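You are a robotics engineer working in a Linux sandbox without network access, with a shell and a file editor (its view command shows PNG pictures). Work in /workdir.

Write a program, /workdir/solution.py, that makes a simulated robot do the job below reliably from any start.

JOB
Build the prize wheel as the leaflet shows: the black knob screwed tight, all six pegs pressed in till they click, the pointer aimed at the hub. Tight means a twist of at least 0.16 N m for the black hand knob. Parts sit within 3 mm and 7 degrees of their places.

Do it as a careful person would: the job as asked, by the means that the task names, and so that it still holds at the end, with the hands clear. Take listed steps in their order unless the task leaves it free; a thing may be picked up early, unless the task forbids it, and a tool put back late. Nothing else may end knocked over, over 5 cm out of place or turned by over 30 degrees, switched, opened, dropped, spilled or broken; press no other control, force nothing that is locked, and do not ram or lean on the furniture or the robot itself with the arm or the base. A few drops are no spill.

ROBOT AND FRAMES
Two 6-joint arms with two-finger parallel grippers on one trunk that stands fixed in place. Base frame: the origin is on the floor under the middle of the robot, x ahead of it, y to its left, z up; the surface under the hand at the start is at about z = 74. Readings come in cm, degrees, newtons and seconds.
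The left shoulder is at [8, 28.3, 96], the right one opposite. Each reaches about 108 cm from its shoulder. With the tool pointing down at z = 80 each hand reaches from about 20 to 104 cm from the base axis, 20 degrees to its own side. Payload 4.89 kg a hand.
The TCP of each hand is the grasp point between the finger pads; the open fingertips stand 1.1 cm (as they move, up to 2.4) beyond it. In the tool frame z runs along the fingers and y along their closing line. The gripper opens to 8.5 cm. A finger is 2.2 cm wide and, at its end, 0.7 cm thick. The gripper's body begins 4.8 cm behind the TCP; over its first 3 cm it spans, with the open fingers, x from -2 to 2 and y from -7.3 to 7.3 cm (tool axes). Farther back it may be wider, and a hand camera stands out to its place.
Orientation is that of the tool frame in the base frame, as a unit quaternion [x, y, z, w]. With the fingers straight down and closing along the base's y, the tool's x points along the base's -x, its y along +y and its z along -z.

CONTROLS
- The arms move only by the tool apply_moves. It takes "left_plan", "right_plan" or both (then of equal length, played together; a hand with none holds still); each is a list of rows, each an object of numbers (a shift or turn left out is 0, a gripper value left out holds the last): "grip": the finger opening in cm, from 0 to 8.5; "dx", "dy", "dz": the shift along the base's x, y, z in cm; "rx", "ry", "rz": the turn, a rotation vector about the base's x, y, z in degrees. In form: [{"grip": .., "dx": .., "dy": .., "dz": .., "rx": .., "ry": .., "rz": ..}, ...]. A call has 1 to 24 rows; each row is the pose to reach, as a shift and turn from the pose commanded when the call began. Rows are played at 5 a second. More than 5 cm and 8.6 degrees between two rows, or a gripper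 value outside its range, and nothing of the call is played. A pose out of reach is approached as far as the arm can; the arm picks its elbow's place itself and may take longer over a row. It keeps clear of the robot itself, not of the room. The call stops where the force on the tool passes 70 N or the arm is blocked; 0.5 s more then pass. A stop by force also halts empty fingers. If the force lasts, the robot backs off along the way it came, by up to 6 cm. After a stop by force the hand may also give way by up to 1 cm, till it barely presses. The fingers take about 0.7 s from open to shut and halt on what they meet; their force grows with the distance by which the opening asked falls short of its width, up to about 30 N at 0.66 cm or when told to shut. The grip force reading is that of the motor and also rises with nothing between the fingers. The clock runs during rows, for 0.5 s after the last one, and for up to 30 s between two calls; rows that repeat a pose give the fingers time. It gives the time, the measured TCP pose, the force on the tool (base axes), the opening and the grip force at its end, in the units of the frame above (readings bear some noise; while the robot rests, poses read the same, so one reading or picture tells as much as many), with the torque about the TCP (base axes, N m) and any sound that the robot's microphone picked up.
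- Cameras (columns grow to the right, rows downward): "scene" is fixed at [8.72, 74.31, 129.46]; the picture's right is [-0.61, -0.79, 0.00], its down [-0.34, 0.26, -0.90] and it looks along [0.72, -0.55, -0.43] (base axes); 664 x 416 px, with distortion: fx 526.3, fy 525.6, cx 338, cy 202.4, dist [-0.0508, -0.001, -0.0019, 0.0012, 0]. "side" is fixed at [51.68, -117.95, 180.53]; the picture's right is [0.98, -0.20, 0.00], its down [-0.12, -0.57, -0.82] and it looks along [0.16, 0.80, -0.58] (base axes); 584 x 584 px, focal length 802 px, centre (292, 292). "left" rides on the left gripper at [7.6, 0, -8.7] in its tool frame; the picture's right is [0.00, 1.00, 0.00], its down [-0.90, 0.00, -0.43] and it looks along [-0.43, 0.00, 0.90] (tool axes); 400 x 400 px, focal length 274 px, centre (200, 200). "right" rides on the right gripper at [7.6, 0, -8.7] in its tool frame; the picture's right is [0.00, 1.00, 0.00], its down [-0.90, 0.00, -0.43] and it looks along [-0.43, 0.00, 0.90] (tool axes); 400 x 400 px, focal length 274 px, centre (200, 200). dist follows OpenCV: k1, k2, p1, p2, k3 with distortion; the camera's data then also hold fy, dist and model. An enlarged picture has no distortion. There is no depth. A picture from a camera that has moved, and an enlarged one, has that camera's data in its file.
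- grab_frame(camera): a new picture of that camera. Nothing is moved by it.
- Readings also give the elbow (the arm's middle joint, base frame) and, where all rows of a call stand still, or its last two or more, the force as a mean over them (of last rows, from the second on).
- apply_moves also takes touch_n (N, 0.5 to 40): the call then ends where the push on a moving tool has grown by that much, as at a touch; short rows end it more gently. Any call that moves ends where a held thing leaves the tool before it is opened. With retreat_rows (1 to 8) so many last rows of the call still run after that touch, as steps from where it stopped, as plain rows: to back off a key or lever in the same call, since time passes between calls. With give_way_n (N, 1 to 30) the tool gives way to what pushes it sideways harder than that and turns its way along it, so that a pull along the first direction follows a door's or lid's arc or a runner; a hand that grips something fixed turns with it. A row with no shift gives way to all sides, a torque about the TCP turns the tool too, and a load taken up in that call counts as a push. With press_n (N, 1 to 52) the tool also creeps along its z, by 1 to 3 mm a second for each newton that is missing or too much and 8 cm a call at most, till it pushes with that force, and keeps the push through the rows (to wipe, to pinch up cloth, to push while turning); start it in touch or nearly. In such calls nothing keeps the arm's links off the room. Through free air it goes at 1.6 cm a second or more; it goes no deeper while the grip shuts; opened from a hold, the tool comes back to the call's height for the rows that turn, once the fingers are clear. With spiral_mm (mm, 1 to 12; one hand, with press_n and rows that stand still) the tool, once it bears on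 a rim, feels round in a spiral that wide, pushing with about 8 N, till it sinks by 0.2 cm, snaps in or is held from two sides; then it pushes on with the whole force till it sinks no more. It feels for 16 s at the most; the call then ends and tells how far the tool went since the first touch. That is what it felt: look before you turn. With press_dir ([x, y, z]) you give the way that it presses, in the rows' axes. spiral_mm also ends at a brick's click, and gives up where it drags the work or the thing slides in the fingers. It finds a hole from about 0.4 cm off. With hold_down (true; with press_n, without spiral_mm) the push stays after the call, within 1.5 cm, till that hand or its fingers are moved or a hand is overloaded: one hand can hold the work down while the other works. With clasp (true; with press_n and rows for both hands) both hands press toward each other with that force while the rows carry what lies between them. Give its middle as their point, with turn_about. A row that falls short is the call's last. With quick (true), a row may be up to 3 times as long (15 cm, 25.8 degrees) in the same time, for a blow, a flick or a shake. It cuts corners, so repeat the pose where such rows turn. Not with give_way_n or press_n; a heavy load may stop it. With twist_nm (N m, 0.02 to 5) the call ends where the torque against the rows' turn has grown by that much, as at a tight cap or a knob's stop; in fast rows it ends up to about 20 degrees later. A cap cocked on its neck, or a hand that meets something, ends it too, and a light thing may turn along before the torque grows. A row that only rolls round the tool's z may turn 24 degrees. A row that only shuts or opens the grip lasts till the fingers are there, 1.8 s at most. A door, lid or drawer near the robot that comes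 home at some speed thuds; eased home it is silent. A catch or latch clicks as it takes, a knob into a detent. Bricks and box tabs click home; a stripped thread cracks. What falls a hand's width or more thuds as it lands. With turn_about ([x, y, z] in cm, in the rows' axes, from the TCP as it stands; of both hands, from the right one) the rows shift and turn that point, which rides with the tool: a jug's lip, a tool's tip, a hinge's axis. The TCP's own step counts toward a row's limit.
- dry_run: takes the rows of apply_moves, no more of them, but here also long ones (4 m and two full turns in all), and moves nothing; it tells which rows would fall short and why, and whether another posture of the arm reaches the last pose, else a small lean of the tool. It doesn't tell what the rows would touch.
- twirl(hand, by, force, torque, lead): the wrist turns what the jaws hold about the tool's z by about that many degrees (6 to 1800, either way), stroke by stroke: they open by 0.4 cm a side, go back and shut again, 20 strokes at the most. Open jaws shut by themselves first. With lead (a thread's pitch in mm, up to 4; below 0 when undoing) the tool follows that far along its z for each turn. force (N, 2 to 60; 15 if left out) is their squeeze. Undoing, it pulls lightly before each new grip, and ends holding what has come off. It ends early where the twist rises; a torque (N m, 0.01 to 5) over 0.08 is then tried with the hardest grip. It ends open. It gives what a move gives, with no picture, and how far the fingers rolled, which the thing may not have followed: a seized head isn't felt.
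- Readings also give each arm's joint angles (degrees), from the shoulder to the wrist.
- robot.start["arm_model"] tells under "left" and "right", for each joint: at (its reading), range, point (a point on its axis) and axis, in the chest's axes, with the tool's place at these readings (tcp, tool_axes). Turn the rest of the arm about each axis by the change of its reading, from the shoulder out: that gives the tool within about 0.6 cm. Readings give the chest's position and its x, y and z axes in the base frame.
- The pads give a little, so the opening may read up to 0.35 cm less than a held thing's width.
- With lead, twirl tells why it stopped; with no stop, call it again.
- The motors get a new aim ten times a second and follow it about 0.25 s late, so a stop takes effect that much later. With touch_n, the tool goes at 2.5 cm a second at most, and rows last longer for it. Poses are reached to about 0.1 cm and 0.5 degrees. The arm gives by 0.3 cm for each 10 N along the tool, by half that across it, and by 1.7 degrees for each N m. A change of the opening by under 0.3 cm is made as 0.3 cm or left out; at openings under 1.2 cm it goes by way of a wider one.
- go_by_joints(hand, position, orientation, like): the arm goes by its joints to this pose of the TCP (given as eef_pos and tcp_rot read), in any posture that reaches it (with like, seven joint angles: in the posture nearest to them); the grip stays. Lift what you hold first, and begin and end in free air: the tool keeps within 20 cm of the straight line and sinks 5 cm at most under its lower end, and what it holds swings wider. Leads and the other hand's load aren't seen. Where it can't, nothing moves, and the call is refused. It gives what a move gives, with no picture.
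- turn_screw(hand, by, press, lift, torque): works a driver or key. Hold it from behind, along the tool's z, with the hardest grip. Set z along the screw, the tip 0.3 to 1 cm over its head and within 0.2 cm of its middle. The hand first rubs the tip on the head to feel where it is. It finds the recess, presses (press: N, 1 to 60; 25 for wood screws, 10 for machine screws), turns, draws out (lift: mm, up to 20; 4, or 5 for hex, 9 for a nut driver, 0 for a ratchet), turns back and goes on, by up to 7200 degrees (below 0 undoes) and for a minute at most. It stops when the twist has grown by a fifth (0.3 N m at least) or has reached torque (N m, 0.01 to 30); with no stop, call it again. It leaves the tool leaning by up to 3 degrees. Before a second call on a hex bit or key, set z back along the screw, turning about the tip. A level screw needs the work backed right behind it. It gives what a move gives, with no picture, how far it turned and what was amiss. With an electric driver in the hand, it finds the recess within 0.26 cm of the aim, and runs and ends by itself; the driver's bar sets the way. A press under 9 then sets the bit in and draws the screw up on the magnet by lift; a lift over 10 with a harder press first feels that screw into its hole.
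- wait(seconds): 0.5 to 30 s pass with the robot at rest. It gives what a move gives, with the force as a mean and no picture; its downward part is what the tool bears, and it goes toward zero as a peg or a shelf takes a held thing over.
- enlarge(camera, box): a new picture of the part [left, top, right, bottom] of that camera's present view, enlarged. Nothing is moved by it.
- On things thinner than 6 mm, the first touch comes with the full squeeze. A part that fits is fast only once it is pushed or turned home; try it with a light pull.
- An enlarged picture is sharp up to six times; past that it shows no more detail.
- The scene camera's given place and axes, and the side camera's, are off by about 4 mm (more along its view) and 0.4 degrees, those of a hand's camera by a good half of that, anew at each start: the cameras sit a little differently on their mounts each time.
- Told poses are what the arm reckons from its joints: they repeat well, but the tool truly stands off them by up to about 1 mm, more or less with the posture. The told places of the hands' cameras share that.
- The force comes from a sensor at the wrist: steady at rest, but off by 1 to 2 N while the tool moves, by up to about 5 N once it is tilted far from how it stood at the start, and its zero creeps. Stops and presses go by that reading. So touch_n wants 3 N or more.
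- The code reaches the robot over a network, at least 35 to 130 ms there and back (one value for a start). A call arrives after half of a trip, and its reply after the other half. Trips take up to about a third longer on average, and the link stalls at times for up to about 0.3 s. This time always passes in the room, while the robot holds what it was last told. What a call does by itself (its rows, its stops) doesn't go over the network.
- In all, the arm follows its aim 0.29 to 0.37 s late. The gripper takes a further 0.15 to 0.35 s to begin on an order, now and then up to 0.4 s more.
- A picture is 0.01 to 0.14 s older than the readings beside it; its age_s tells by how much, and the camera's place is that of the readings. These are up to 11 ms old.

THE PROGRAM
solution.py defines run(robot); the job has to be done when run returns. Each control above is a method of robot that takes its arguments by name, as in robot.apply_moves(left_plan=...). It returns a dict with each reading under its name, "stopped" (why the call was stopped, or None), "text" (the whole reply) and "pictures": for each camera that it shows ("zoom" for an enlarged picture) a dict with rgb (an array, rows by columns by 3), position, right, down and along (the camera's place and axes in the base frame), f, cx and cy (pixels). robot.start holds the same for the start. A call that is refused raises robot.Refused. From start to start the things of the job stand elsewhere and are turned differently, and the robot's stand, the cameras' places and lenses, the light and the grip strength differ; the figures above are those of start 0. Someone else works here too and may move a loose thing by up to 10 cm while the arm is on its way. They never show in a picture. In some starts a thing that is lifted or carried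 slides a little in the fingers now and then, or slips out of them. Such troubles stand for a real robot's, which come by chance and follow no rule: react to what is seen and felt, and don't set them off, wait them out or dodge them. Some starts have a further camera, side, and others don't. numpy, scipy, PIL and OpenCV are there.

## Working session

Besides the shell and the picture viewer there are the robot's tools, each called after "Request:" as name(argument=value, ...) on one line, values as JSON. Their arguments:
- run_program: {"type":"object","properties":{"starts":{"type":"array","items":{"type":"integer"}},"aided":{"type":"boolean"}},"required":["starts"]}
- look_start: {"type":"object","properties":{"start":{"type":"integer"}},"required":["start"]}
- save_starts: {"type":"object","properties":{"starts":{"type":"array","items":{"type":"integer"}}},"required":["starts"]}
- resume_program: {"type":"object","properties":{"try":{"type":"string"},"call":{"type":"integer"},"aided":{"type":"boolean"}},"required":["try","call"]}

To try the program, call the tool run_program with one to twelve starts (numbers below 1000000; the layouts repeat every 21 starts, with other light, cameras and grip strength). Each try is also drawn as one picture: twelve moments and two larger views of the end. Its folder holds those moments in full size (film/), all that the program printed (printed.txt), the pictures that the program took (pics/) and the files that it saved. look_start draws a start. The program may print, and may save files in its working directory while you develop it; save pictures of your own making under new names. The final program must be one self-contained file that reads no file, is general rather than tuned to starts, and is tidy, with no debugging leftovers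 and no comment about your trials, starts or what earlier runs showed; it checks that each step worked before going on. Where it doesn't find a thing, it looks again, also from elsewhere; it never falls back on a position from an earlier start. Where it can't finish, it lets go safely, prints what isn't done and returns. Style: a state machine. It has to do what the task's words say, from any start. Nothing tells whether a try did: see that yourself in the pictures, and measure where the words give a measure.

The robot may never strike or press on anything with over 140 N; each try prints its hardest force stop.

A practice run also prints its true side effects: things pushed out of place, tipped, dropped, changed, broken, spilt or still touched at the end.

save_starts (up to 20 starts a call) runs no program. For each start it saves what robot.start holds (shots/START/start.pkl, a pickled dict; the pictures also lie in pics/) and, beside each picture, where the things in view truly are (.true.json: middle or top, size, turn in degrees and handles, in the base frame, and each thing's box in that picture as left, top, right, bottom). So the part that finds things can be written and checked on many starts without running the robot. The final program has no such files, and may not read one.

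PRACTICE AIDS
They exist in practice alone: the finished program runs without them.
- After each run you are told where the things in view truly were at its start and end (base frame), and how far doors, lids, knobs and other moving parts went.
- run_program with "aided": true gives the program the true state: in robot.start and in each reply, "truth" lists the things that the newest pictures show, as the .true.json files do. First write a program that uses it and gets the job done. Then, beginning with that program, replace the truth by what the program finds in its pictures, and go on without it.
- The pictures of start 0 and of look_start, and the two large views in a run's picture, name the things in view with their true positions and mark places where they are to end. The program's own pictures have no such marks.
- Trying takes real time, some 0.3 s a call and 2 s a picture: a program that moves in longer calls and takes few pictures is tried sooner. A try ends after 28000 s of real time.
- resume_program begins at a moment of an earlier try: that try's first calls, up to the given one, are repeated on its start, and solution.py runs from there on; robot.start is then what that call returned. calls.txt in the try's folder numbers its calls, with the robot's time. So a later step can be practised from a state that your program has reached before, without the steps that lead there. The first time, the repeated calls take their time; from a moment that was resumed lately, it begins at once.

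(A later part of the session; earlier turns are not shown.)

```bash
cd /workdir; ls; ls src dev; wc -l src/*; cat build.sh
```

```text
build.sh
dev
pics
runs
shots
solution.py
src
start0
dev:
a.png
all.txt
b.png
base.py
brief.py
drops.py
e1.py
e2.py
e3.py
e4.py
e5.py
e6.py
ed.py
exp_drop.py
footer.py
holds.py
hues.pkl
hues.py
hues2.py
load.py
m0.png
m1.png
m2.png
m3.png
mkdrop.sh
mont.py
reach.py
sheet.py
sol_keep.py
src_v019
src_v021
t1.py
t10.py
t11.py
t12.py
t13.py
t14.py
t15.py
t16.py
t17.py
t18.py
t19.py
t2.py
t20.py
t21.py
t22.py
t23.py
t24.py
t25.py
t26.py
t27.py
t3.py
t4.py
t5.py
t6.py
t7.py
t8.py
t9.py
vis.py

src:
1_geometry.py
2_kit.py
3_vision.py
4_arm.py
5_plan.py
6_bench.py
7_job.py
  125 src/1_geometry.py
  197 src/2_kit.py
  344 src/3_vision.py
  221 src/4_arm.py
  161 src/5_plan.py
  165 src/6_bench.py
  475 src/7_job.py
 1688 total
#!/bin/bash
# build.sh [final]
cd /workdir; cat src/[1-9]_*.py > solution.py
[ "$1" = final ] || cat dev/footer.py >> solution.py
python3 -c "import ast;ast.parse(open('/workdir/solution.py').read())" && wc -l solution.py
```

```bash
cd /workdir; cp -r src dev/src_v025; ./build.sh; cat src/1_geometry.py src/2_kit.py
```

```text
1787 solution.py
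"""Builds the prize wheel: disc, wheel, washer, knob, six pegs, post and pointer, in the leaflet's order.

Parts are found with the hand cameras by fitting their outlines, carried by whichever hand
reaches both ends, and set in by touch. Lengths are in cm, angles in degrees, poses are 4 x 4
matrices in the base frame, but with heights counted from the table. A part's origin is the
middle of the face that it sits on.
"""
import enum
import functools
import itertools
import math
from dataclasses import dataclass

import cv2
import numpy as np
from numpy.linalg import inv, norm
from scipy import ndimage, signal
from scipy.optimize import least_squares
from scipy.spatial.transform import Rotation


# ---------------------------------------------------------------------------- geometry

def frame(xyz=(0, 0, 0), yaw=0.0, pitch=0.0):
    """The pose at xyz that is turned about z by yaw, then about its own y by pitch."""
    cy, sy = math.cos(math.radians(yaw)), math.sin(math.radians(yaw))
    cp, sp = math.cos(math.radians(pitch)), math.sin(math.radians(pitch))
    return np.array([[cy * cp, -sy, cy * sp, xyz[0]],
                     [sy * cp, cy, sy * sp, xyz[1]],
                     [-sp, 0.0, cp, xyz[2]],
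                     [0.0, 0.0, 0.0, 1.0]])


def posed(xyz, axes):
    pose = frame(xyz)
    pose[:3, :3] = axes
    return pose


def nudge(xyz, rotvec):
    return posed(xyz, Rotation.from_rotvec(rotvec, degrees=True).as_matrix())


def raised(pose, dz):
    return frame((0, 0, dz)) @ pose


def tool_at(xyz, yaw=0.0, lean=0.0):
    """A tool pose with a level closing line; the fingers lean from straight down toward the heading yaw."""
    return frame(xyz, yaw, 180.0 - lean)


def apply(pose, points):
    return np.asarray(points, float) @ pose[:3, :3].T + pose[:3, 3]


def wrap(angle, period=360.0):
    return (angle + period / 2) % period - period / 2


def heading(vector):
    return math.degrees(math.atan2(vector[1], vector[0]))


def direction(angle):
    return np.array([math.cos(math.radians(angle)), math.sin(math.radians(angle)), 0.0])


def yaw_of(pose):
    return wrap(heading(pose[:3, 1]) - 90)


def lean_of(tool):
    return math.degrees(math.atan2(tool[:3, 2] @ direction(yaw_of(tool)), -tool[2, 2]))


def tilt_of(pose):
    return math.degrees(math.acos(np.clip(pose[2, 2], -1, 1)))


def upturned(pose):
    return tilt_of(pose) > 135


def turned(pose, angle, point):
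    """The pose turned about the upright through a point."""
    return frame(point, angle) @ frame(-np.asarray(point)) @ pose


def apart(a, b):
    """The level distance between two poses."""
    return norm(a[:2, 3] - b[:2, 3])


def ramp(value, low, high):
    return np.clip((value - low) / (high - low), 0, 1)


def band(value, *corners):
    """0 outside the outer two of four corners, and 1 between the inner two."""
    return ramp(value, *corners[:2]) - ramp(value, *corners[2:])


def lathe(*profile, at=(0, 0), sides=48):
    """The corners of a convex turned body, given as (radius, height) pairs."""
    a = np.arange(sides) * 2 * np.pi / sides
    return np.vstack([np.c_[at[0] + r * np.cos(a), at[1] + r * np.sin(a), np.full(sides, z)] for r, z in profile])


def prism(corners, *heights):
    return np.array([(x, y, z) for z in heights for x, y in corners], float)


def block(*profile, at=(0, 0)):
    """The corners of a convex square body, given as (side, height) pairs."""
    return np.array([(at[0] + i * side / 2, at[1] + j * side / 2, z)
                     for side, z in profile for i in (-1, 1) for j in (-1, 1)], float)


def star(*heights):
    """The knob's six-lobed head as convex pieces; a hollow lies toward x."""
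    rim = [direction(a)[:2] * (1.657 - 0.131 * math.cos(math.radians(6 * a))) for a in np.arange(0, 367.5, 7.5)]
    return [prism([-0.2 * rim[i + 1], *rim[i:i + 3]], *heights) for i in range(0, 48, 2)]


# ---------------------------------------------------------------------------- the kit

def tint(view, red, blue, red_spread, blue_spread):
    """How well each pixel matches a hue, from 0 to 1. Hues are log ratios against the table's green."""
    return np.exp(-0.5 * (((view.red - red) / red_spread) ** 2 + ((view.blue - blue) / blue_spread) ** 2))


def cloth(view):
    return tint(view, 0.0, 0.0, 0.10, 0.14)


def off_cloth(view):
    return 1 - cloth(view)


def white(view):
    return tint(view, 0.215, 0.10, 0.09, 0.11) * ramp(view.light, -0.9, -0.4)


def bright(view):
    return white(view) * ramp(view.light, -0.2, 0.2)


def black(view):
    return tint(view, 0.22, 0.17, 0.11, 0.11)


def dull_black(view):
    return ramp(view.red + view.blue, 0.1, 0.3) * ramp(-np.abs(view.red - view.blue), -0.3, -0.15) * ramp(-view.light, -0.45, -0.1)


def dark(view):
    return ramp(np.median(view.light) - view.light, 0.35, 1.1)


def glossy_black(view):
    return np.maximum(dull_black(view), dark(view))


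def walnut(view):
    return band(view.red, 0.15, 0.4, 0.75, 0.95) * band(view.blue, -0.55, -0.35, 0.05, 0.2)


def birch(view):
    return tint(view, 0.35, -0.05, 0.07, 0.09)


def beech(view):
    return band(view.red, 0.36, 0.46, 0.68, 0.8) * band(view.blue, -0.7, -0.55, -0.26, -0.14)


def brass(view):
    return ramp(-view.blue, 0.25, 0.7) * band(view.red, 0.05, 0.25, 0.85, 1.1)


def scarlet(view):
    return ramp(view.red, 0.6, 1.1) * ramp(-np.abs(view.blue), -0.6, -0.35)


def painted(view):
    """The wheel's face with its white rim, against the table, the base or its own dark side."""
    face = np.maximum(bright(view), ramp(np.hypot(view.red - 0.3, view.blue), 0.45, 0.7) * ramp(view.light, -0.5, -0.1))
    return cv2.morphologyEx(face, cv2.MORPH_CLOSE, cv2.getStructuringElement(cv2.MORPH_ELLIPSE, (7, 7)))


SECTOR_HUES = ((0.64, 0.91), (-0.42, 0.70), (-0.54, -0.49), (0.35, -1.10), (0.76, -0.82), (1.37, 0.03))

PEG_TRAY, PARTS_TRAY = 1.55, 2.05
BASE_TOP, AXLE_TOP, SOCKET = 2.0, 7.2, 11.2
WHEEL_SEAT, WHEEL_FACE, HUB_TOP, KNOB_SEAT, POST_SHOULDER = 2.8, 3.8, 5.6, 6.2, 4.6
LEVELS = (0.0, PEG_TRAY, PARTS_TRAY, WHEEL_FACE)        # what a loose part can rest on
HOLE_RING = 7.4
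THREAD_PITCH = 0.125
FAIR_FIT = 0.62             # the share of a part's outline that has to be found in a picture


@dataclass(frozen=True, eq=False)
class Kind:
    name: str
    solid: list             # convex pieces of the whole body
    marks: list             # (pieces, colour): the outlines by which it is located
    blob: object = None     # the colour by which it is first noticed
    fallen: tuple = ()      # (tilt, marks) for each way in which it can lie after a fall
    fallen_fit: float = FAIR_FIT    # how well those marks have to fit
    width: float = 0.0      # between the pads
    waist: tuple = (0, 0, 0)    # the point that the pads close on
    tips: float = 0.0       # height of the fingertips over its origin when held
    grips: tuple = ()       # headings in its own frame at which the pads lie flat; none for a round one
    period: int = 0         # the least turn that brings it onto itself; 0 for a round one
    easy_lean: int = 0      # the fingers lean farther than this only where they must
    tray: float = 0.0       # height of its tray
    stroke: float = 0.0     # the way from first touch to its seat

    def points(self):
        return np.vstack(self.solid)

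    @property
    def radius(self):
        return norm(self.points[:, :2], axis=1).max()

    @property
    def top(self):
        return self.points[:, 2].max()

    @property
    def bottom(self):
        return self.points[:, 2].min()

    def lying(self, pose):
        return bool(self.fallen) and tilt_of(pose) > 30

    def marks_in(self, pose):
        return min([(0, self.marks), *self.fallen], key=lambda way: abs(way[0] - tilt_of(pose)))[1]

    def fits(self, pose, quality):
        return quality > (self.fallen_fit if self.lying(pose) else FAIR_FIT)

    def turn_spread(self, pose):
        """How far a fit may turn the part; not at all if it looks the same at every turn."""
        return 30.0 * bool(self.period or self.lying(pose))

    def lowest(self, pose):
        return apply(pose, self.points)[:, 2].min()

    def resting(self, pose, level):
        """The pose moved up or down till the part rests on a level."""
        return raised(pose, level - self.lowest(pose))

    def off_level(self, pose):
        """How far the part would have to rise to rest on the nearest level, or to stand in a hole there."""
        heights = [self.lowest(pose)] + [pose[2, 3]] * (not self.lying(pose))
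        return min((level - z for level in LEVELS for z in heights), key=abs)


def _base():
    rounds = np.linspace((9.98, 0.0), (2.72, 10.99), 6)
    slab = [lathe((r, 0), (r, BASE_TOP), at=(x, 0), sides=96) for r, x in rounds]
    return Kind('base', slab + [lathe((0.6, BASE_TOP), (0.6, AXLE_TOP))], [([np.vstack([slab[0], slab[-1]])], off_cloth)])


def _disc():
    body = [lathe((2.6, 0), (2.6, 0.8))]
    return Kind('disc', body, [(body, white)], white, width=5.2, waist=(0, 0, 0.5), tips=0.12, easy_lean=10, stroke=AXLE_TOP - BASE_TOP)


def _wheel():
    hub = [lathe((1.667, 1.0), (1.667, 2.7), (1.567, 2.8))]
    holes = [lathe((0.3, 1.0), at=HOLE_RING * direction(a), sides=16) for a in range(0, 360, 60)]
    marks = [([lathe((8.81, 1.0), sides=96)], painted), (holes, dark), (hub, beech)]
    return Kind('wheel', [lathe((8.8, 0), (8.8, 1.0), sides=96)] + hub, marks, width=3.31, waist=(0, 0, 2.0), tips=1.2, period=360,
                easy_lean=15, stroke=AXLE_TOP - WHEEL_SEAT)


def _washer():
    body = [lathe((1.4, 0), (1.4, 0.5))]
    return Kind('washer', body, [(body, brass)], brass, width=2.8, waist=(0, 0, 0.35), tips=0.03, easy_lean=6, tray=PARTS_TRAY,
                stroke=AXLE_TOP - HUB_TOP)


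def _knob():
    """On its side it can lie at any roll, so there its head counts as round, and fits less well."""
    body = [lathe((1.0, 0), (1.0, 1.2)), lathe((1.69, 1.2), (1.69, 2.38))]
    fallen = ((58, [(body, glossy_black)]), (90, [(body, glossy_black)]), (180, [(star(1.2), black)]))
    return Kind('knob', body + [lathe((1.2, 2.38), (0.8, 2.6))], [(star(2.38), black)], glossy_black, fallen, fallen_fit=0.47,
                width=3.42, waist=(0, 0, 1.8), tips=1.0, grips=tuple(range(0, 360, 60)), period=60, stroke=AXLE_TOP - KNOB_SEAT)


def _peg():
    body = [lathe((0.655, 0), (0.655, 1.81), (0.57, 2.05), (0.37, 2.2), sides=32)]
    pin = [lathe((0.3, 0), (0.3, -0.75), (0.18, -0.9), sides=16)]
    return Kind('peg', body + pin, [(body, white)], white, ((90, [(body, white), (pin, beech)]),), width=1.3, waist=(0, 0, 1.15),
                tips=0.4, easy_lean=30, tray=PEG_TRAY, stroke=0.9)


def _post():
    body = [block((2.0, 0), (2.0, 2.52)), block((1.1, 2.52), (1.1, 3.6), (0.72, 3.8))]
    tenon = [block((1.4, 0), (1.4, -1.22), (1.1, -1.4))]
    return Kind('post', body + tenon, [(body, beech)], beech, ((90, [(body + tenon, beech)]),), width=2.0, waist=(0, 0, 1.9), tips=1.2,
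                grips=(0, 90, 180, 270), period=90, easy_lean=30, tray=PARTS_TRAY, stroke=1.4)


def _pointer():
    """The tip lies toward -x."""
    head = [(-2.92, 0), (-1.11, 1.4), (-1.11, -1.4)]
    halves = [[(-1.4, 1.1 * s), (2.2, 1.1 * s), (1.71, 0), (-1.4, -1.1 * s)] for s in (1, -1)]
    body = [prism(corners, 0, 1.0) for corners in [head] + halves]
    return Kind('pointer', body, [(body, scarlet)], scarlet, width=2.2, waist=(0.45, 0, 0.55), tips=0.1, grips=(0, 180), period=360,
                easy_lean=10, tray=PARTS_TRAY, stroke=1.2)


BASE, DISC, WHEEL, WASHER, KNOB = _base(), _disc(), _wheel(), _washer(), _knob()
PEG, POST, POINTER = _peg(), _post(), _pointer()
PEG_HOLE = [([lathe((0.307, 0), sides=24)], dark)]
POST_HOLE = [([block((1.425, 0))], dark)]
```

```bash
cd /workdir; cat src/3_vision.py
```

```text
# ---------------------------------------------------------------------------- seeing

def table_colour(rgb):
    """The table's mean colour in a picture, or None if too little of it shows."""
    soft = cv2.blur(rgb.astype(np.float32), (5, 5))
    r, g, b = soft.transpose(2, 0, 1)
    green = (g > 1.08 * r) & (g < 1.5 * r) & (g > 1.02 * b) & (g < 1.45 * b) & (g > 30)
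    return np.median(soft[green], axis=0) if green.mean() > 0.08 else None


class View:
    """A hand camera's picture, split into hue and lightness, with the poses of camera and tool."""

    def __init__(self, picture, colour, tool, mount):
        self.tool, self.eye = tool, tool @ mount
        self.focal, self.centre = picture['f'], np.array([picture['cx'], picture['cy']])
        soft = (cv2.GaussianBlur(picture['rgb'].astype(np.float32), (0, 0), 1.0) + 4) / (np.float32(colour) + 4)
        self.channels = cv2.split(soft)
        self.red = np.log(soft[..., 0] / soft[..., 1])
        self.blue = np.log(soft[..., 2] / soft[..., 1])
        self.light = np.log(soft.max(axis=2))
        self.hidden = np.zeros(self.light.shape, np.uint8)
        self.maps = {}

    def map(self, colour):
        if colour not in self.maps:
            self.maps[colour] = np.float32(colour(self))
        return self.maps[colour]

    def pixels(self, in_camera):
        return in_camera[..., :2] / np.maximum(in_camera[..., 2:], 0.5) * self.focal + self.centre

    def project(self, points):
        return self.pixels(apply(inv(self.eye), points))

    def onto(self, pixel, z):
        """The point at height z that a pixel shows."""
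        ray = self.eye[:3, :3] @ np.r_[(pixel - self.centre) / self.focal, 1.0]
        return self.eye[:3, 3] + ray * (z - self.eye[2, 3]) / min(ray[2], -1e-3)

    def scale(self, point):
        """Pixels for each cm at a point."""
        return self.focal / max(apply(inv(self.eye), point)[2], 1.0)

    def cover(self, pieces, pose):
        """The pixels that a body covers."""
        mask = np.zeros_like(self.hidden)
        for piece in pieces:
            hull = cv2.convexHull(np.float32(self.project(apply(pose, piece))))
            cv2.fillConvexPoly(mask, np.int32(np.round((hull - 0.5) * 16)), 1, shift=4)
        return mask

    def hide(self, pieces, pose):
        self.hidden |= cv2.dilate(self.cover(pieces, pose), np.ones((7, 7), np.uint8))

    def shows(self, points):
        px = self.project(points)
        return ((px > 2) & (px < np.array(self.light.shape[::-1]) - 2)).all(axis=-1) & (sample(self.hidden, px) < 0.1)

    def at(self, colour, points):
        return sample(self.map(colour), self.project(points))

    def floor_plan(self, z, cell=0.4, span=36.0):
        """A grid of points at height z round what the camera looks at; x runs down the rows."""
        middle = self.onto(np.array(self.light.shape[::-1]) / 2, z)
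        steps = np.arange(-span, span, cell)
        x, y = np.meshgrid(middle[0] + steps, middle[1] + steps, indexing='ij')
        return np.stack([x, y, np.full_like(x, z)], axis=-1)


def sample(image, px):
    px = np.asarray(px, np.float32)
    if px.size == 0:
        return np.zeros(px.shape[:-1])
    grid = px.reshape(len(px) if px.ndim > 1 else 1, -1, 2) - 0.5
    values = cv2.remap(np.float32(image), grid, None, cv2.INTER_LINEAR, borderMode=cv2.BORDER_REPLICATE)
    return values.reshape(px.shape[:-1])


@dataclass
class Trace:
    """Points of a body's outline and where a picture shows the edge at each of them."""
    view: View
    points: np.ndarray
    edges: np.ndarray
    normals: np.ndarray
    weights: np.ndarray

    def gaps(self, in_camera):
        return ((self.view.pixels(apply(in_camera, self.points)) - self.edges) * self.normals).sum(axis=1)


def outline(view, pieces, in_camera, spacing=4.0):
    """Points along a body's visible silhouette, with their pixels and outward normals."""
    points, normals = [], []
    for piece in pieces:
        px = view.pixels(apply(in_camera, piece))
        start = cv2.convexHull(np.float32(px), returnPoints=False).ravel()
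        end = np.roll(start, -1)
        side = px[end] - px[start]
        length = norm(side, axis=1) + 1e-9
        way = np.r_[0, np.cumsum(length)]
        count = int(np.clip(way[-1] / spacing, 12, 300))
        along = (np.arange(count) + 0.5) * way[-1] / count
        i = np.searchsorted(way, along) - 1
        share = ((along - way[i]) / length[i])[:, None]
        points.append(piece[start[i]] * (1 - share) + piece[end[i]] * share)
        normals.append(np.c_[side[i, 1], -side[i, 0]] / length[i, None])
    points, normals = np.vstack(points), np.vstack(normals)
    px = view.pixels(apply(in_camera, points))
    pose = view.eye @ in_camera
    keep = view.shows(apply(pose, points)) & (sample(view.cover(pieces, pose), px + 2 * normals) < 0.3)
    return points[keep], px[keep], normals[keep]


def falls(image, px, normals, reach):
    """How much an image drops outward, at each whole pixel up to reach across an outline."""
    profile = sample(image, px[:, None] + np.arange(-reach - 3, reach + 4.0)[:, None] * normals[:, None])
    return sum(k * profile[:, i:i + 2 * reach + 1] for i, k in enumerate((0.25, 0.4, 0.35, 0, -0.35, -0.4, -0.25)))


def trace(view, pieces, colour, in_camera, reach):
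    """Seeks, up to reach pixels across the outline, where the colour ends; with no colour, any edge."""
    points, px, normals = outline(view, pieces, in_camera)
    if colour:
        fall = falls(view.map(colour), px, normals, reach)
    else:
        fall = 1.5 * norm([falls(c, px, normals, reach) for c in view.channels], axis=0) / np.exp(sample(view.light, px))[:, None]
    rows = np.arange(len(px))
    best = np.argmax(fall * (1 - 0.3 * np.linspace(-1, 1, 2 * reach + 1) ** 2), axis=1)
    peak = np.clip(best, 1, 2 * reach - 1)
    before, at, after = fall[rows, peak - 1], fall[rows, peak], fall[rows, peak + 1]
    offset = peak - reach + np.clip(0.5 * (before - after) / np.minimum(before - 2 * at + after, -1e-6), -1, 1)
    return Trace(view, points, px + offset[:, None] * normals, normals, ramp(fall[rows, best], 0.08, 0.35))


def solve(traces, place, values, spread, softness=1.0):
    """The values that lay the outlines on their edges; place(values, view) is the body's pose in a camera."""
    def residuals(v):
        return np.concatenate([t.gaps(place(v, t.view)) * t.weights for t in traces] + [v / spread])
    return least_squares(residuals, values, loss='cauchy', f_scale=softness, x_scale=np.minimum(spread, 1), max_nfev=15).x


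def fit(marks, views, place, spread, reach=12, values=None):
    """Fits outlines by colour from coarse to fine, then by contrast, which is sharper.

    Returns the values and the share of the outline that lies where its colour ends.
    """
    def traces(px, by_colour=True):
        return [trace(v, pieces, by_colour and colour, place(values, v), px) for v in views for pieces, colour in marks]
    spread = np.array(spread, float)
    values = np.zeros(len(spread)) if values is None else values
    for px in (reach, max(reach * 2 // 3, 5), max(reach // 3, 5)):
        values = solve(traces(px), place, values, spread, max(2.0, px / 4))
    for px in (4, 2):
        values = solve(traces(px, by_colour=False), place, values, spread)
    hits = np.concatenate([(np.abs(t.gaps(place(values, t.view))) < 3.5) * t.weights for t in traces(5)])
    return values, hits.sum() / max(len(hits), 20)


def refine(marks, views, pose, slack=0.3, rise=0.0, tilt=0.0, turn=30.0):
    """Corrects a pose that is off by up to slack; it may also rise, tilt and turn by about as much as given."""
    def moved(v):
        return frame(pose[:3, 3]) @ nudge(v[:3], v[3:]) @ posed((0, 0, 0), pose[:3, :3])
    reach = int(np.clip(slack * max(v.scale(pose[:3, 3]) for v in views), 4, 45))
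    spread = np.maximum([5, 5, rise, tilt, tilt, turn], 1e-4)
    values, quality = fit(marks, views, lambda v, view: inv(view.eye) @ moved(v), spread, reach)
    return moved(values), quality


def triangulate(kind, views, pose):
    """A part's place in two views and how well it fits, given a pose that is right as far as the first one tells."""
    marks = kind.marks_in(pose)
    pieces, colour = marks[0]
    ray = apply(pose, np.vstack(pieces)).mean(axis=0) - views[0].eye[:3, 3]
    evidence = (views[1].map(kind.blob or colour) - 0.4) * (1 - views[1].hidden)
    poses = [frame(ray / ray[2] * dz) @ pose for dz in np.arange(-2.4, 4.1, 0.2)]
    pose = max(poses, key=lambda p: (evidence * views[1].cover(pieces, p)).sum() / views[1].scale(p[:3, 3]) ** 2)
    for slack in (0.08 * kind.radius + 0.3, 0.2):
        pose, quality = refine(marks, views, pose, slack, rise=1.0, turn=kind.turn_spread(pose))
    return pose, quality


def measure(kind, views, guesses):
    """The best of some guesses at a part's pose, corrected by two views, and how well it fits."""
    for guess in [pose for pose in guesses if kind.lying(pose)]:
        guesses = guesses + [turned(guess, 180, apply(guess, np.vstack(kind.marks_in(guess)[0][0])).mean(axis=0))]
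    pose, quality = max((triangulate(kind, views, guess) for guess in guesses),
                        key=lambda o: o[1] - 0.25 * min(abs(kind.off_level(o[0])), 1) - 0.04 * kind.lying(o[0]))
    if quality < 0.85:
        tilted, better = refine(kind.marks_in(pose), views, pose, 0.08 * kind.radius + 0.3, 1.0, 5.0, kind.turn_spread(pose))
        if better > quality + 0.12:
            return tilted, better
    error = kind.off_level(pose)
    if abs(error) < (0.5 if kind.lying(pose) else 0.25):
        pose = refine(kind.marks_in(pose), views, raised(pose, error), 0.2, turn=kind.turn_spread(pose))[0]
    return pose, quality


def filled(kind, view, pose):
    """How much of a part's place has its colour in a view."""
    pieces, colour = kind.marks_in(pose)[0]
    cover = view.cover(pieces, pose)
    return (view.map(kind.blob or colour) * cover).sum() / cover.sum() if cover.any() else 1.0


def fit_mount(kind, views, pose):
    """The camera's pose on its hand and a resting part's pose that agree with all views, and how well they do."""
    pieces = kind.marks[0][0]
    mount = inv(views[0].tool) @ views[0].eye
    spread = np.array([5, 5, 5, 0.5, 0.5, 1.0, 1, 1, 1])

    def place(v, view):
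        return inv(view.tool @ mount @ nudge(v[3:6], v[6:])) @ frame(v[:3]) @ pose
    pairs = []
    for view in views:
        expected = centroid(view.cover(pieces, pose))
        patches = [centroid(mask) for mask in blobs(view, kind.blob) if mask.sum() > 0.3 * view.cover(pieces, pose).sum()]
        shift = min(patches, key=lambda c: norm(c - expected), default=expected) - expected
        pairs.append((view, view.project(pose[:3, 3]) + shift))
    values = least_squares(lambda v: np.concatenate([(view.pixels(place(v, view)[:3, 3]) - px) / 4 for view, px in pairs] + [v / spread]),
                           np.zeros(9), loss='soft_l1').x
    values, quality = fit(kind.marks, views, place, spread, 18, values)
    return mount @ nudge(values[3:6], values[6:]), frame(values[:3]) @ pose, quality


def blobs(view, colour):
    """The solid patches of a colour, as masks; small holes count with them, and thin lines and letters don't count."""
    mask = (view.map(colour) > 0.45) & (view.hidden == 0)
    scale = view.scale(view.onto(np.array(mask.shape) / 2, 0))
    holes = ndimage.label(ndimage.binary_fill_holes(ndimage.binary_dilation(mask)) & ~ndimage.binary_dilation(mask))[0]
    mask |= ndimage.binary_dilation((holes > 0) & (np.bincount(holes.ravel())[holes] < 6 * scale ** 2), iterations=2)
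    brush = cv2.getStructuringElement(cv2.MORPH_ELLIPSE, (2 * max(int(0.25 * scale), 2) + 1,) * 2)
    labels, count = ndimage.label(cv2.morphologyEx(np.uint8(mask), cv2.MORPH_OPEN, brush))
    sizes = np.bincount(labels.ravel())
    return [np.uint8(labels == i) for i in range(1, count + 1) if sizes[i] >= 20]


def centroid(mask):
    m = cv2.moments(mask, binaryImage=True)
    return np.array([m['m10'], m['m01']]) / max(m['m00'], 1) + 0.5


def share_round(view, mask, colour):
    """How much of what lies round a patch has a colour."""
    gap = int(2 + 0.08 * math.sqrt(mask.sum()))
    distance = cv2.distanceTransform(1 - mask, cv2.DIST_L2, 3)
    ring = (distance > gap) & (distance < 2.5 * gap) & (view.hidden == 0)
    return (view.map(colour)[ring] > 0.3).sum() / max(ring.sum(), 1)


def overlay(view, mask, pieces, pose):
    """Slides a body at its height onto a patch. Returns its pose and how well the two cover each other."""
    z = apply(pose, np.vstack(pieces))[:, 2].mean()
    target = view.onto(centroid(mask), z)
    pose = frame((*(target - pose[:3, 3])[:2], 0)) @ pose
    pose = frame(target - view.onto(centroid(view.cover(pieces, pose)), z)) @ pose
    cover = view.cover(pieces, pose) & (1 - view.hidden)
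    return pose, (cover & mask).sum() / max((cover | mask).sum(), 1)


def match_patch(kind, view, mask, pose):
    """Slides and turns a small part at its height till it best explains a patch. Returns its pose and how well it does."""
    pieces = kind.solid if kind is KNOB else kind.marks_in(pose)[0][0]
    period = 360 if kind.lying(pose) else kind.period
    pose, score = overlay(view, mask, pieces, pose)
    if score > 0.3 and period:
        pose, score = max((overlay(view, mask, pieces, frame(yaw=a) @ pose) for a in range(0, period, 10)), key=lambda o: o[1])
    return pose, score * view.shows(apply(pose, np.vstack(pieces))).mean()


def sector_maps(view):
    return [tint(view, red, blue, 0.22, 0.28) for red, blue in SECTOR_HUES]


def spot_wheel(view, z):
    """The wheel with its underside at height z, by the order of its colours round the hub."""
    grid = view.floor_plan(z + 1.0)
    px, seen = view.project(grid), view.shows(grid)
    phases = sum(sample(hue, px) * np.exp(-1j * math.radians(30 + 60 * k)) for k, hue in enumerate(sector_maps(view)))
    steps = np.arange(-21, 22) * 0.4
    offsets = steps[:, None] + 1j * steps[None, :]
    kernel = np.exp(1j * np.angle(offsets)) * (np.abs(offsets) > 2.5) * (np.abs(offsets) < 8.3)
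    match = signal.fftconvolve(phases * seen, kernel[::-1, ::-1], mode='same') / np.abs(kernel).sum()
    best = np.unravel_index(np.abs(match).argmax(), match.shape)
    if abs(match[best]) < 0.28:
        return []
    return [(frame((*grid[best][:2], z), math.degrees(np.angle(match[best]))), abs(match[best]))]


def turn_to_sectors(view, wheel):
    """The wheel's pose turned to where its sectors have their colours; as it was if too little of it shows."""
    angles = np.arange(0, 360, 0.5)
    rings = wheel[:3, 3] + np.array([[r * direction(a) + (0, 0, 1) for r in np.arange(3.5, 8.4, 0.5)] for a in angles])
    seen = view.shows(rings)
    if seen.mean() < 0.3:
        return wheel
    shares = [(sample(hue, view.project(rings)) * seen).sum(axis=1) for hue in sector_maps(view)]
    match = sum(np.roll(share, -120 * k - i) for k, share in enumerate(shares) for i in range(120))
    return frame(wheel[:3, 3], angles[ndimage.gaussian_filter1d(match, 3, mode='wrap').argmax()] - 0.25)


def spot_axle(view):
    """The bare base's axle, as the middle of a round of walnut with the table about it."""
    grid = view.floor_plan(BASE_TOP)
    wood, green = (np.float32(view.at(colour, grid) * view.shows(grid)) for colour in (walnut, cloth))
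    steps = np.arange(-30, 31) * 0.4
    radii = np.hypot(steps[:, None], steps[None, :])
    inside, border = (np.float32(mask) / mask.sum() for mask in (radii < 9.8, (radii > 10.2) & (radii < 12)))
    match = cv2.filter2D(wood - green, -1, inside) * np.sqrt(np.maximum(cv2.filter2D(green, -1, border), 0))
    best = np.unravel_index(match.argmax(), match.shape)
    return [(frame((*grid[best][:2], 0)), match[best])] if match[best] > 0.35 else []


def turn_to_nose(view, axle):
    """The base's pose about an axle, turned to where the most walnut stands out."""
    nose = np.array([(x, y, BASE_TOP) for x in np.arange(10.3, 13.4, 0.3) for y in np.linspace(-1, 1, 9) * (14.2 - x) * 0.85])
    poses = [frame((*axle[:2, 3], 0), yaw) for yaw in range(0, 360, 4)]
    points = np.array([apply(pose, nose) for pose in poses])
    wood = view.at(walnut, points) * (1 - view.at(birch, points)) - view.at(cloth, points)
    return poses[(wood * view.shows(points)).mean(axis=1).argmax()]


def tray_edges(view):
    """The trays' edges in a view, as rows of (x, y, radius, top)."""
    grid = view.floor_plan(PARTS_TRAY, cell=0.3, span=15.0)
    tray = ndimage.binary_opening((view.at(birch, grid) > 0.4) & view.shows(grid), np.ones((3, 3)))
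    edge = grid[tray & ~ndimage.binary_erosion(tray)]
    return np.c_[edge[:, :2], np.full(len(edge), 0.25), edge[:, 2]]


def free_spots(view, radius):
    """Places with bare table that far all round, the roomiest and nearest first."""
    grid = view.floor_plan(0.0)
    free = (view.at(cloth, grid) > 0.2) & view.shows(grid)
    room = 0.4 * ndimage.distance_transform_edt(np.pad(ndimage.binary_closing(free), 1))[1:-1, 1:-1]
    points, room = grid[room > radius][:, :2], room[room > radius]
    spots = []
    for point in points[np.argsort(0.2 * (points[:, 0] + np.abs(points[:, 1])) - np.minimum(room, radius + 2))]:
        if all(norm(point - spot) > 5 for spot in spots):
            spots.append(point)
    return spots
```

```bash
cd /workdir; cat src/4_arm.py src/5_plan.py
```

```text
# ---------------------------------------------------------------------------- the arms

WIDE = 8.5
MOUNT = posed((7.57, 0, -8.65), np.array([[0, 1, 0], [-0.9026, 0, -0.4305], [-0.4305, 0, 0.9026]]).T)
ARM_LENGTH, WRIST_OFFSET, WRIST_LINK, WRIST_TO_TCP = 81.7, 13.4, 10.0, 24.2
TABLE = 74.0                # a first guess; each arm measures the table's height for itself
CRUISE = 10.4               # the lowest point of hand and load travels this far over the table
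DOWN = [0.0, 0.0, -1.0]


class Setback(Exception):
    """A step went wrong, and the job has to look again before it goes on."""


def tip_length(opening):
    """How far the fingertips stand beyond the TCP."""
    return float(np.interp(opening, (0, 1.3, 2.5, 4.0, 5.5, 7.0, 8.5), (2.36, 2.39, 2.35, 2.2, 1.96, 1.58, 1.06)))


def box(*layers):
    """The corners of a body in the tool frame, from layers of (least x, most x, least y, most y, z)."""
    return np.array([(x, y, z) for x0, x1, y0, y1, z in layers for x in (x0, x1) for y in (y0, y1)], float)


def hand_pieces(opening):
    """The fingers, their links and the palm, as convex pieces in the tool frame."""
    tip, half = tip_length(opening), opening / 2
    finger = [box((-0.85, 0.85, half, half + 0.7, tip), (-1.1, 1.1, half, half + 0.7, tip - 0.4),
                  (-1.1, 1.1, half, half + 0.7, tip - 3.8)),
              box((-0.8, 0.8, half + 0.7, half + 1.0, tip - 0.65), (-0.8, 0.8, half + 0.7, half + 1.45, tip - 1.1),
                  (-1.3, 1.3, half + 0.5, half + 1.45, tip - 3.6)),
              box((-1.6, 1.6, half + 0.1, half + 2.6, tip - 3.6), (-2, 2, 0.7 + 0.3 * half, 6.4 + 0.22 * half, -6.5))]
    return finger + [piece * (1, -1, 1) for piece in finger] + [box((-2, 2, -3, 3, -4.8), (-2, 2, -3, 3, -6.5))]


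@functools.lru_cache(None)
def hand_points(opening):
    """Points along all edges of the hand, with its camera and what stands out behind, in the tool frame."""
    rear = [box((6.3, 9.8, -1.5, 1.5, -8.0), (6.3, 9.8, -1.5, 1.5, -11.2)),
            box((-5.3, 6.3, -1.5, 1.5, -8.0), (-5.3, 6.3, -3.8, 3.8, -11.7))]
    pairs = np.array([pair for piece in hand_pieces(opening) + rear for pair in itertools.combinations(piece, 2)])
    share = np.linspace(0, 1, 7)[:, None, None]
    points = (pairs[:, 0] * (1 - share) + pairs[:, 1] * share).reshape(-1, 3)
    return points[np.unique(np.round(points / 0.45), axis=0, return_index=True)[1]]


class Arm:
    """One arm with its gripper and camera. The closing line is always kept level."""

    def __init__(self, robot, name):
        self.robot, self.name, self.reading = robot, name, robot.start
        self.side = 1 if name == 'left' else -1
        self.shoulder = np.array([6.0, 42.0 * self.side, 96.0 - TABLE])
        self.colour = table_colour(robot.start['pictures'][name]['rgb'])
        self.mount, self.table, self.calibrated = MOUNT, TABLE, False
        self.aim = self.pose                    # the pose last commanded
        self.snapped = False                    # whether a snap was heard since this was last cleared
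        self.load, self.hold = None, None       # the kind of part in the fingers and its pose in the tool frame
        self.width = None                       # the opening with that part in them

    @property
    def pose(self):
        axes = Rotation.from_quat(self.reading[f'{self.name}_tcp_rot']).as_matrix()
        return raised(posed(self.reading[f'{self.name}_eef_pos'], axes), -self.table)

    @property
    def opening(self):
        return self.reading[f'{self.name}_opening']

    @property
    def force(self):
        return np.array(self.reading[f'{self.name}_wrist_force'])

    @property
    def twist(self):
        """The torque against a clockwise turn."""
        return self.reading[f'{self.name}_torque'][2]

    @property
    def roll(self):
        return self.posture(self.aim)[1]

    def outward(self, point):
        """The heading of the arm's plane with the wrist over a point."""
        way = point[:2] - self.shoulder[:2]
        return heading(way) + self.side * math.degrees(math.asin(WRIST_OFFSET / max(norm(way), 20)))

    def posture(self, tool):
        """For a tool pose: how much farther the arm could stretch, the wrist's roll and the wrist's first joint."""
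        wrist = tool[:3, 3] - WRIST_TO_TCP * tool[:3, 2]
        plane = self.outward(wrist)
        link = np.cross(tool[:3, 2], direction(plane + 90))
        link /= norm(link)
        joint = wrist - WRIST_LINK * link
        spare = ARM_LENGTH - math.hypot((joint - self.shoulder) @ direction(plane), joint[2] - self.shoulder[2])
        return spare, -heading((-tool[:3, 0] @ link, tool[:3, 1] @ link)), joint

    def within_reach(self, tool, margin=0.6):
        """The pose drawn toward the shoulder as far as it has to be."""
        while self.posture(tool)[0] < margin:
            tool = frame(-0.3 * direction(heading(tool[:2, 3] - self.shoulder[:2]))) @ tool
        return tool

    def lowest(self, tool):
        """The height of the lowest point of hand and load."""
        points = hand_points(0.0)
        if self.load:
            points = np.vstack([points, apply(self.hold, self.load.points)])
        return apply(tool, points)[:, 2].min()

    def aloft(self, tool):
        return self.within_reach(raised(tool, max(CRUISE - self.lowest(tool), 0)))

    def facing(self, point, distance, turn=0.0, floor=0.0):
        """A pose with a point that far ahead of the TCP and the hand above a floor; it leans out as far as needed."""
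        for lean in range(0, 30, 5):
            tool = tool_at(point, self.outward(point) + turn, lean * math.cos(math.radians(turn))) @ frame((0, 0, -distance))
            tool = raised(tool, max(floor - self.lowest(tool), 0))
            if self.posture(tool)[0] > 1:
                break
        return self.within_reach(tool)

    def vantage(self, point, distance, turn=0.0):
        return self.facing(point, distance, turn, CRUISE)

    def call(self, control, **arguments):
        """Gives an order. Returns why it was stopped, or None."""
        self.reading = getattr(self.robot, control)(**arguments)
        self.snapped |= 'snap' in str(self.reading.get('heard'))
        stopped = self.reading['stopped'] or ('out of reach' if 'out of reach' in self.reading['text'] else None)
        # The motors leave a small error standing. Only what goes beyond it tells that the aim has changed.
        pose = self.pose
        shift = np.clip(self.aim[:3, 3] - pose[:3, 3], -0.06, 0.06)
        turn = np.clip(Rotation.from_matrix(self.aim[:3, :3] @ pose[:3, :3].T).as_rotvec(degrees=True), -0.3, 0.3)
        exact = stopped is None and control == 'apply_moves' and 'press_n' not in arguments
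        self.aim = posed(pose[:3, 3] + shift, nudge(shift, turn)[:3, :3] @ pose[:3, :3]) if exact else pose
        if self.load and self.opening < self.width - 0.4:
            kind, self.load = self.load, None
            raise Setback(f'the {kind.name} slipped out of the fingers')
        return stopped

    def play(self, rows, **options):
        return self.call('apply_moves', **{f'{self.name}_plan': rows}, **options)

    def move(self, *poses, step=3.5, grip=None, **options):
        """Goes in straight legs through the poses, step cm a row. Returns why it was stopped, or None."""
        def place(tool):
            middle = self.outward(tool[:3, 3])
            return np.r_[tool[:3, 3], middle + wrap(yaw_of(tool) - middle), lean_of(tool)]
        path = []
        for leg in itertools.pairwise((self.aim, *poses)):
            a, b = map(place, leg)
            margin = min(0.6, *(self.posture(end)[0] for end in leg)) - 0.05
            rows = math.ceil(norm((b - a)[:3]) / step + norm((b - a)[3:]) / 7.5 - 0.05)
            path += [self.within_reach(tool_at(p[:3], *p[3:]), margin) for p in np.linspace(a, b, rows + 1)[1:]]
        return self.follow(path + [poses[-1]], grip, **options)

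    def follow(self, path, grip=None, **options):
        """Plays one row for each pose. Returns why it was stopped, or None."""
        for first in range(0, len(path), 20):
            now, leg = self.aim, path[first:first + 20]
            rows = [row(tool[:3, 3] - now[:3, 3], tool[:3, :3] @ now[:3, :3].T, grip) for tool in leg]
            self.aim = leg[-1]
            if stopped := self.play(rows, **options):
                return stopped
        return None

    def go(self, *poses, **options):
        """A move through free air."""
        if self.move(*poses, **options):
            raise Setback(f'the {self.name} arm was stopped on its way')

    def travel(self, goal, grip=None):
        """Goes up, across and down to a pose."""
        self.go(self.aloft(self.aim), self.aloft(goal), goal, step=2.5 if self.load else 4.0, grip=grip)

    def press(self, force, rows=5, **options):
        """Pushes straight down on the spot."""
        return self.play([row()] * rows, press_n=force, press_dir=DOWN, **options)

    def screw(self, axis, angle, step, lead=0.0, **options):
        """Turns clockwise about the upright through a point, step degrees a row, and sinks by lead cm a turn."""
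        angles = np.linspace(0, angle, max(math.ceil(abs(angle) / step), 1) + 1)[1:]
        path = [raised(turned(self.aim, -a, axis), -lead * a / 360) for a in angles]
        return self.follow(path + path[-1:] * 2, **options)

        self.play([row(grip=opening)])

    def look(self, point=None, size=None):
        """The camera's whole view, or the part that many cm wide round a point, enlarged."""
        if point is None:
            picture, = self.robot.grab_frame(camera=self.name)['pictures'].values()
        else:
            whole = self.robot.start['pictures'][self.name]
            side = whole['rgb'].shape[0]
            x, y, depth = apply(inv(self.pose @ self.mount), point)
            half = int(np.clip(whole['f'] * size / max(depth, 1) / 2, side / 12 + 1, side / 2 - 1))
            u, v = (int(np.clip(side / 2 + whole['f'] * a / max(depth, 1), half, side - half)) for a in (x, y))
            picture = self.robot.enlarge(camera=self.name, box=[u - half, v - half, u + half, v + half])['pictures']['zoom']
        if self.colour is None:
            self.colour = table_colour(picture['rgb'])
        axes = Rotation.from_matrix(np.c_[picture['right'], picture['down'], picture['along']] @ MOUNT[:3, :3].T)
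        view = View(picture, self.colour, posed(self.pose[:3, 3], axes.as_matrix()), self.mount)
        view.hide(hand_pieces(self.opening), view.tool)
        return view

    def look_past(self, point=None, size=None):
        """A view in which the part in the fingers counts as hidden too."""
        view = self.look(point, size)
        if self.load:
            view.hide(self.load.solid, view.tool @ self.hold)
        return view


def row(shift=(0, 0, 0), turn=np.eye(3), grip=None):
    values = (*shift, *Rotation.from_matrix(turn).as_rotvec(degrees=True))
    entries = dict(zip(('dx', 'dy', 'dz', 'rx', 'ry', 'rz'), map(float, values)))
    return entries if grip is None else {**entries, 'grip': float(grip)}


# ---------------------------------------------------------------------------- choosing a hand and a grasp

JAW_GAP = 1.2               # the jaws are this much wider than a part that they are about to take
LET_GO = 0.6                # and this much wider than one that they release
LEANS = (0, 3, -3, 6, -6, 10, -10, 15, -15, 20, -20, 25, -25, 30, -30)
RIGHTING_LEANS = (30, 55, 60, -30, -55, -60)    # against the axis of a lying part, so that it can be stood up
DEAD_END = 40               # the cost of a resting place from which no single grasp leads on
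PAD = np.array([(x, 0, -z) for x in np.linspace(-1.1, 1.1, 45) for z in np.arange(0, 3.8, 0.05) if abs(x) < 0.86 + 0.625 * z])


@dataclass
class Grasp:
    cost: float
    arm: Arm
    tool: np.ndarray
    width: float            # of the part, along the closing line
    snug: bool              # whether the part is held so that it can be fitted; if not, it can only be moved aside


def pillars(things):
    """Rows of (x, y, radius, top): upright cylinders round the pieces of (kind, pose) pairs."""
    rows = []
    for kind, pose in things:
        for piece in kind.solid:
            points = apply(pose, piece)
            middle = (points.min(axis=0) + points.max(axis=0))[:2] / 2
            rows.append((*middle, norm(points[:, :2] - middle, axis=1).max(), points[:, 2].max()))
    return np.reshape(rows, (-1, 4))


def pads_over(point, tips, yaw, lean, width):
    """The tool pose with the middle of the pads on a point and the fingertips at a height."""
    pad = apply(tool_at((0, 0, 0), yaw, lean), PAD + (0, 0, tip_length(width)))
    height = tips - pad[:, 2].min()
    off_level = np.abs(pad[:, 2] + height - point[2])
    level = pad[off_level < off_level.min() + 0.08]
    return tool_at((*(point[:2] - level[:, :2].mean(axis=0)), height), yaw, lean)


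def snug_grasps(kind, pose):
    """(cost, tool pose, width) for the grasps that hold a part square to its axis, with a level closing line."""
    leans = RIGHTING_LEANS if kind.lying(pose) else LEANS
    floor = kind.lowest(pose) + min(kind.tips, 0.1)
    headings = kind.grips or range(0, 360, 15)
    if upturned(pose):
        pose = pose @ frame(2 * np.array(kind.waist), pitch=180)
    if tilt_of(pose) > 1:
        uphill = heading(pose[2, :2])
        headings = [a for a in (uphill, uphill + 180) if not kind.grips or min(abs(wrap(a - grip)) for grip in kind.grips) < 8]
    for yaw, lean in itertools.product(headings, leans):
        tool = pose @ pads_over(np.array(kind.waist), kind.tips, yaw, lean, kind.width)
        tool = raised(tool, max(floor - apply(tool, PAD + (0, 0, tip_length(kind.width)))[:, 2].min(), 0))
        yield 0.0 if leans is RIGHTING_LEANS else 0.4 * max(abs(lean) - kind.easy_lean, 0), tool, kind.width


def loose_grasps(kind, pose):
    """(cost, tool pose, width) for grasps from any side and off the middle, for a part that is hard to get at."""
    for turn in range(0, 360, 15):
        axes = frame(yaw=yaw_of(pose) + turn)
        points = apply(inv(axes) @ pose, kind.points)
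        low, high = points.min(axis=0), points.max(axis=0)
        width = high[1] - low[1]
        for aside, lean in itertools.product((0, 0.4, -0.4, 0.8, -0.8), (0, 15, -15, 30)) if width < WIDE - JAW_GAP else ():
            middle = (low + high) / 2 + (aside, 0, 0)
            tool = axes @ pads_over(middle, max(low[2] + 0.1, middle[2] - 0.8), 0, lean, width)
            yield 2 + 3 * abs(aside) + 3 * abs(math.sin(math.radians(2 * turn))) + width / 2, tool, width


def strain(arm, tool, opening, rise, obstacles):
    """How awkward a pose is, with a straight way of rise above it; infinite if it can't be taken."""
    spare, roll, joint = arm.posture(raised(tool, rise))
    if spare < 0.6 or abs(roll) > 155 or abs(tool[2, 1]) > 0.15 or not -62 < lean_of(tool) < 37 or joint[2] - rise < 10:
        return math.inf
    points = apply(tool, hand_points(round(opening, 1)))
    near = obstacles[(obstacles[:, 3] > points[:, 2].min()) & (norm(obstacles[:, :2] - tool[:2, 3], axis=1) < obstacles[:, 2] + 17)]
    points = points[points[:, 2] < near[:, 3].max(initial=0) + 1]
    aside = np.hypot(points[:, :1] - near[:, 0], points[:, 1:2] - near[:, 1]) - near[:, 2]
    gap = np.maximum(aside, points[:, 2:] - near[:, 3]).min(initial=9.0)
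    if gap < 0.15:
        return math.inf
    return abs(lean_of(tool)) / 10 + (roll / 70) ** 2 + 3 * max(1 - gap, 0) + 0.4 * max(3 - spare, 0)


def find_grasps(arms, kind, pose, obstacles, snug=True):
    """The grasps that the arms can take, the easiest first."""
    grasps = [Grasp(cost + strain(arm, tool, width + JAW_GAP, kind.top, obstacles), arm, tool, width, snug)
              for cost, tool, width in (snug_grasps if snug else loose_grasps)(kind, pose) for arm in arms]
    return sorted((grasp for grasp in grasps if grasp.cost < math.inf), key=lambda grasp: grasp.cost)


def way_out(kind, pose, obstacles):
    """The level shift that takes a hemmed-in part into the most room."""
    points = apply(pose, kind.points)[:, None, :2]

    def room(shift):
        return (norm(points + shift[:2] - obstacles[:, :2], axis=2) - obstacles[:, 2]).min(initial=9.0)
    return max((3 * direction(a) for a in range(0, 360, 15)), key=lambda shift: room(shift / 3) + room(shift * 2 / 3) + room(shift))


def clear_of(point, obstacles):
    """The obstacles without those that stand on a point, as what a part is threaded on does."""
    return obstacles[norm(obstacles[:, :2] - point[:2], axis=1) > 1.2]


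def placing_strain(arm, kind, tool, width, goal, obstacles):
    """How awkward it is to set a part at a goal with the tool in a pose. The knob is screwed on from straight above."""
    if kind is KNOB and goal[2, 3] > HUB_TOP and tilt_of(tool) < 178:
        return math.inf
    return strain(arm, tool, width + LET_GO, kind.stroke + 1, clear_of(goal[:, 3], obstacles))


def placeable(arms, kind, seat, obstacles):
    """Whether any grasp at all can bring a part to a seat."""
    return any(placing_strain(arm, kind, tool, width, seat, obstacles) < math.inf
               for _, tool, width in snug_grasps(kind, seat) for arm in arms)


def best_turn(arm, kind, hold, width, goal, obstacles):
    """The cost of setting a held part at a goal, and the best of the turns that leave the part looking the same."""
    return min((placing_strain(arm, kind, goal @ frame(yaw=turn) @ inv(hold), width, goal, obstacles), turn)
               for turn in range(0, 360, kind.period or 15))


def easiest(grasps, kind, pose, goal, obstacles):
    """The cost of the easiest way to take a part to a goal in one grasp, and that grasp; None if there is none."""
    best, placing = (math.inf, None), {}
    for grasp in grasps:
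        if grasp.cost >= best[0]:
            break
        hold = inv(grasp.tool) @ pose
        alike = grasp.snug and not kind.period and tilt_of(goal) < 1
        key = (grasp.arm, round(hold[0, 2], 2)) if alike else id(grasp)
        if key not in placing:
            placing[key] = best_turn(grasp.arm, kind, hold, grasp.width, goal, obstacles)[0]
        if grasp.cost + placing[key] < best[0]:
            best = grasp.cost + placing[key], grasp
    return best


def onward_cost(arms, kind, pose, seat, obstacles):
    """The cost of the next move from a pose: to the seat, or for a lying knob, to stand it up where it is."""
    goal = frame((*pose[:2, 3], 0)) if kind is KNOB and kind.lying(pose) else seat
    return easiest(find_grasps(arms, kind, pose, obstacles), kind, pose, goal, obstacles)[0]


def plan_rest(grasps, kind, pose, spots, seat, obstacles, arms):
    """The cost, grasp and resting pose of the best way to one of some free spots, with the next move in mind."""
    upright = [grasp for grasp in grasps if grasp.snug] if kind is KNOB and kind.lying(pose) else []
    laid = frame(pitch=90) if upturned(pose) else pose
    laid = kind.resting(frame(-apply(laid, kind.waist)) @ laid, 0)
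    yaws = range(0, 360 if tilt_of(pose) > 1 else kind.period or 1, 30)
    best = math.inf, None, None
    for spot in spots:
        for options, rest in [(upright, frame((*spot, 0)))] + [(grasps, frame((*spot, 0), yaw) @ laid) for yaw in yaws]:
            cost, grasp = easiest(options, kind, pose, rest, obstacles)
            if cost < best[0]:
                cost += min(onward_cost(arms, kind, rest, seat, obstacles), DEAD_END) + 15 * kind.lying(rest)
                best = min(best, (cost, grasp, rest), key=lambda way: way[0])
    return best
```

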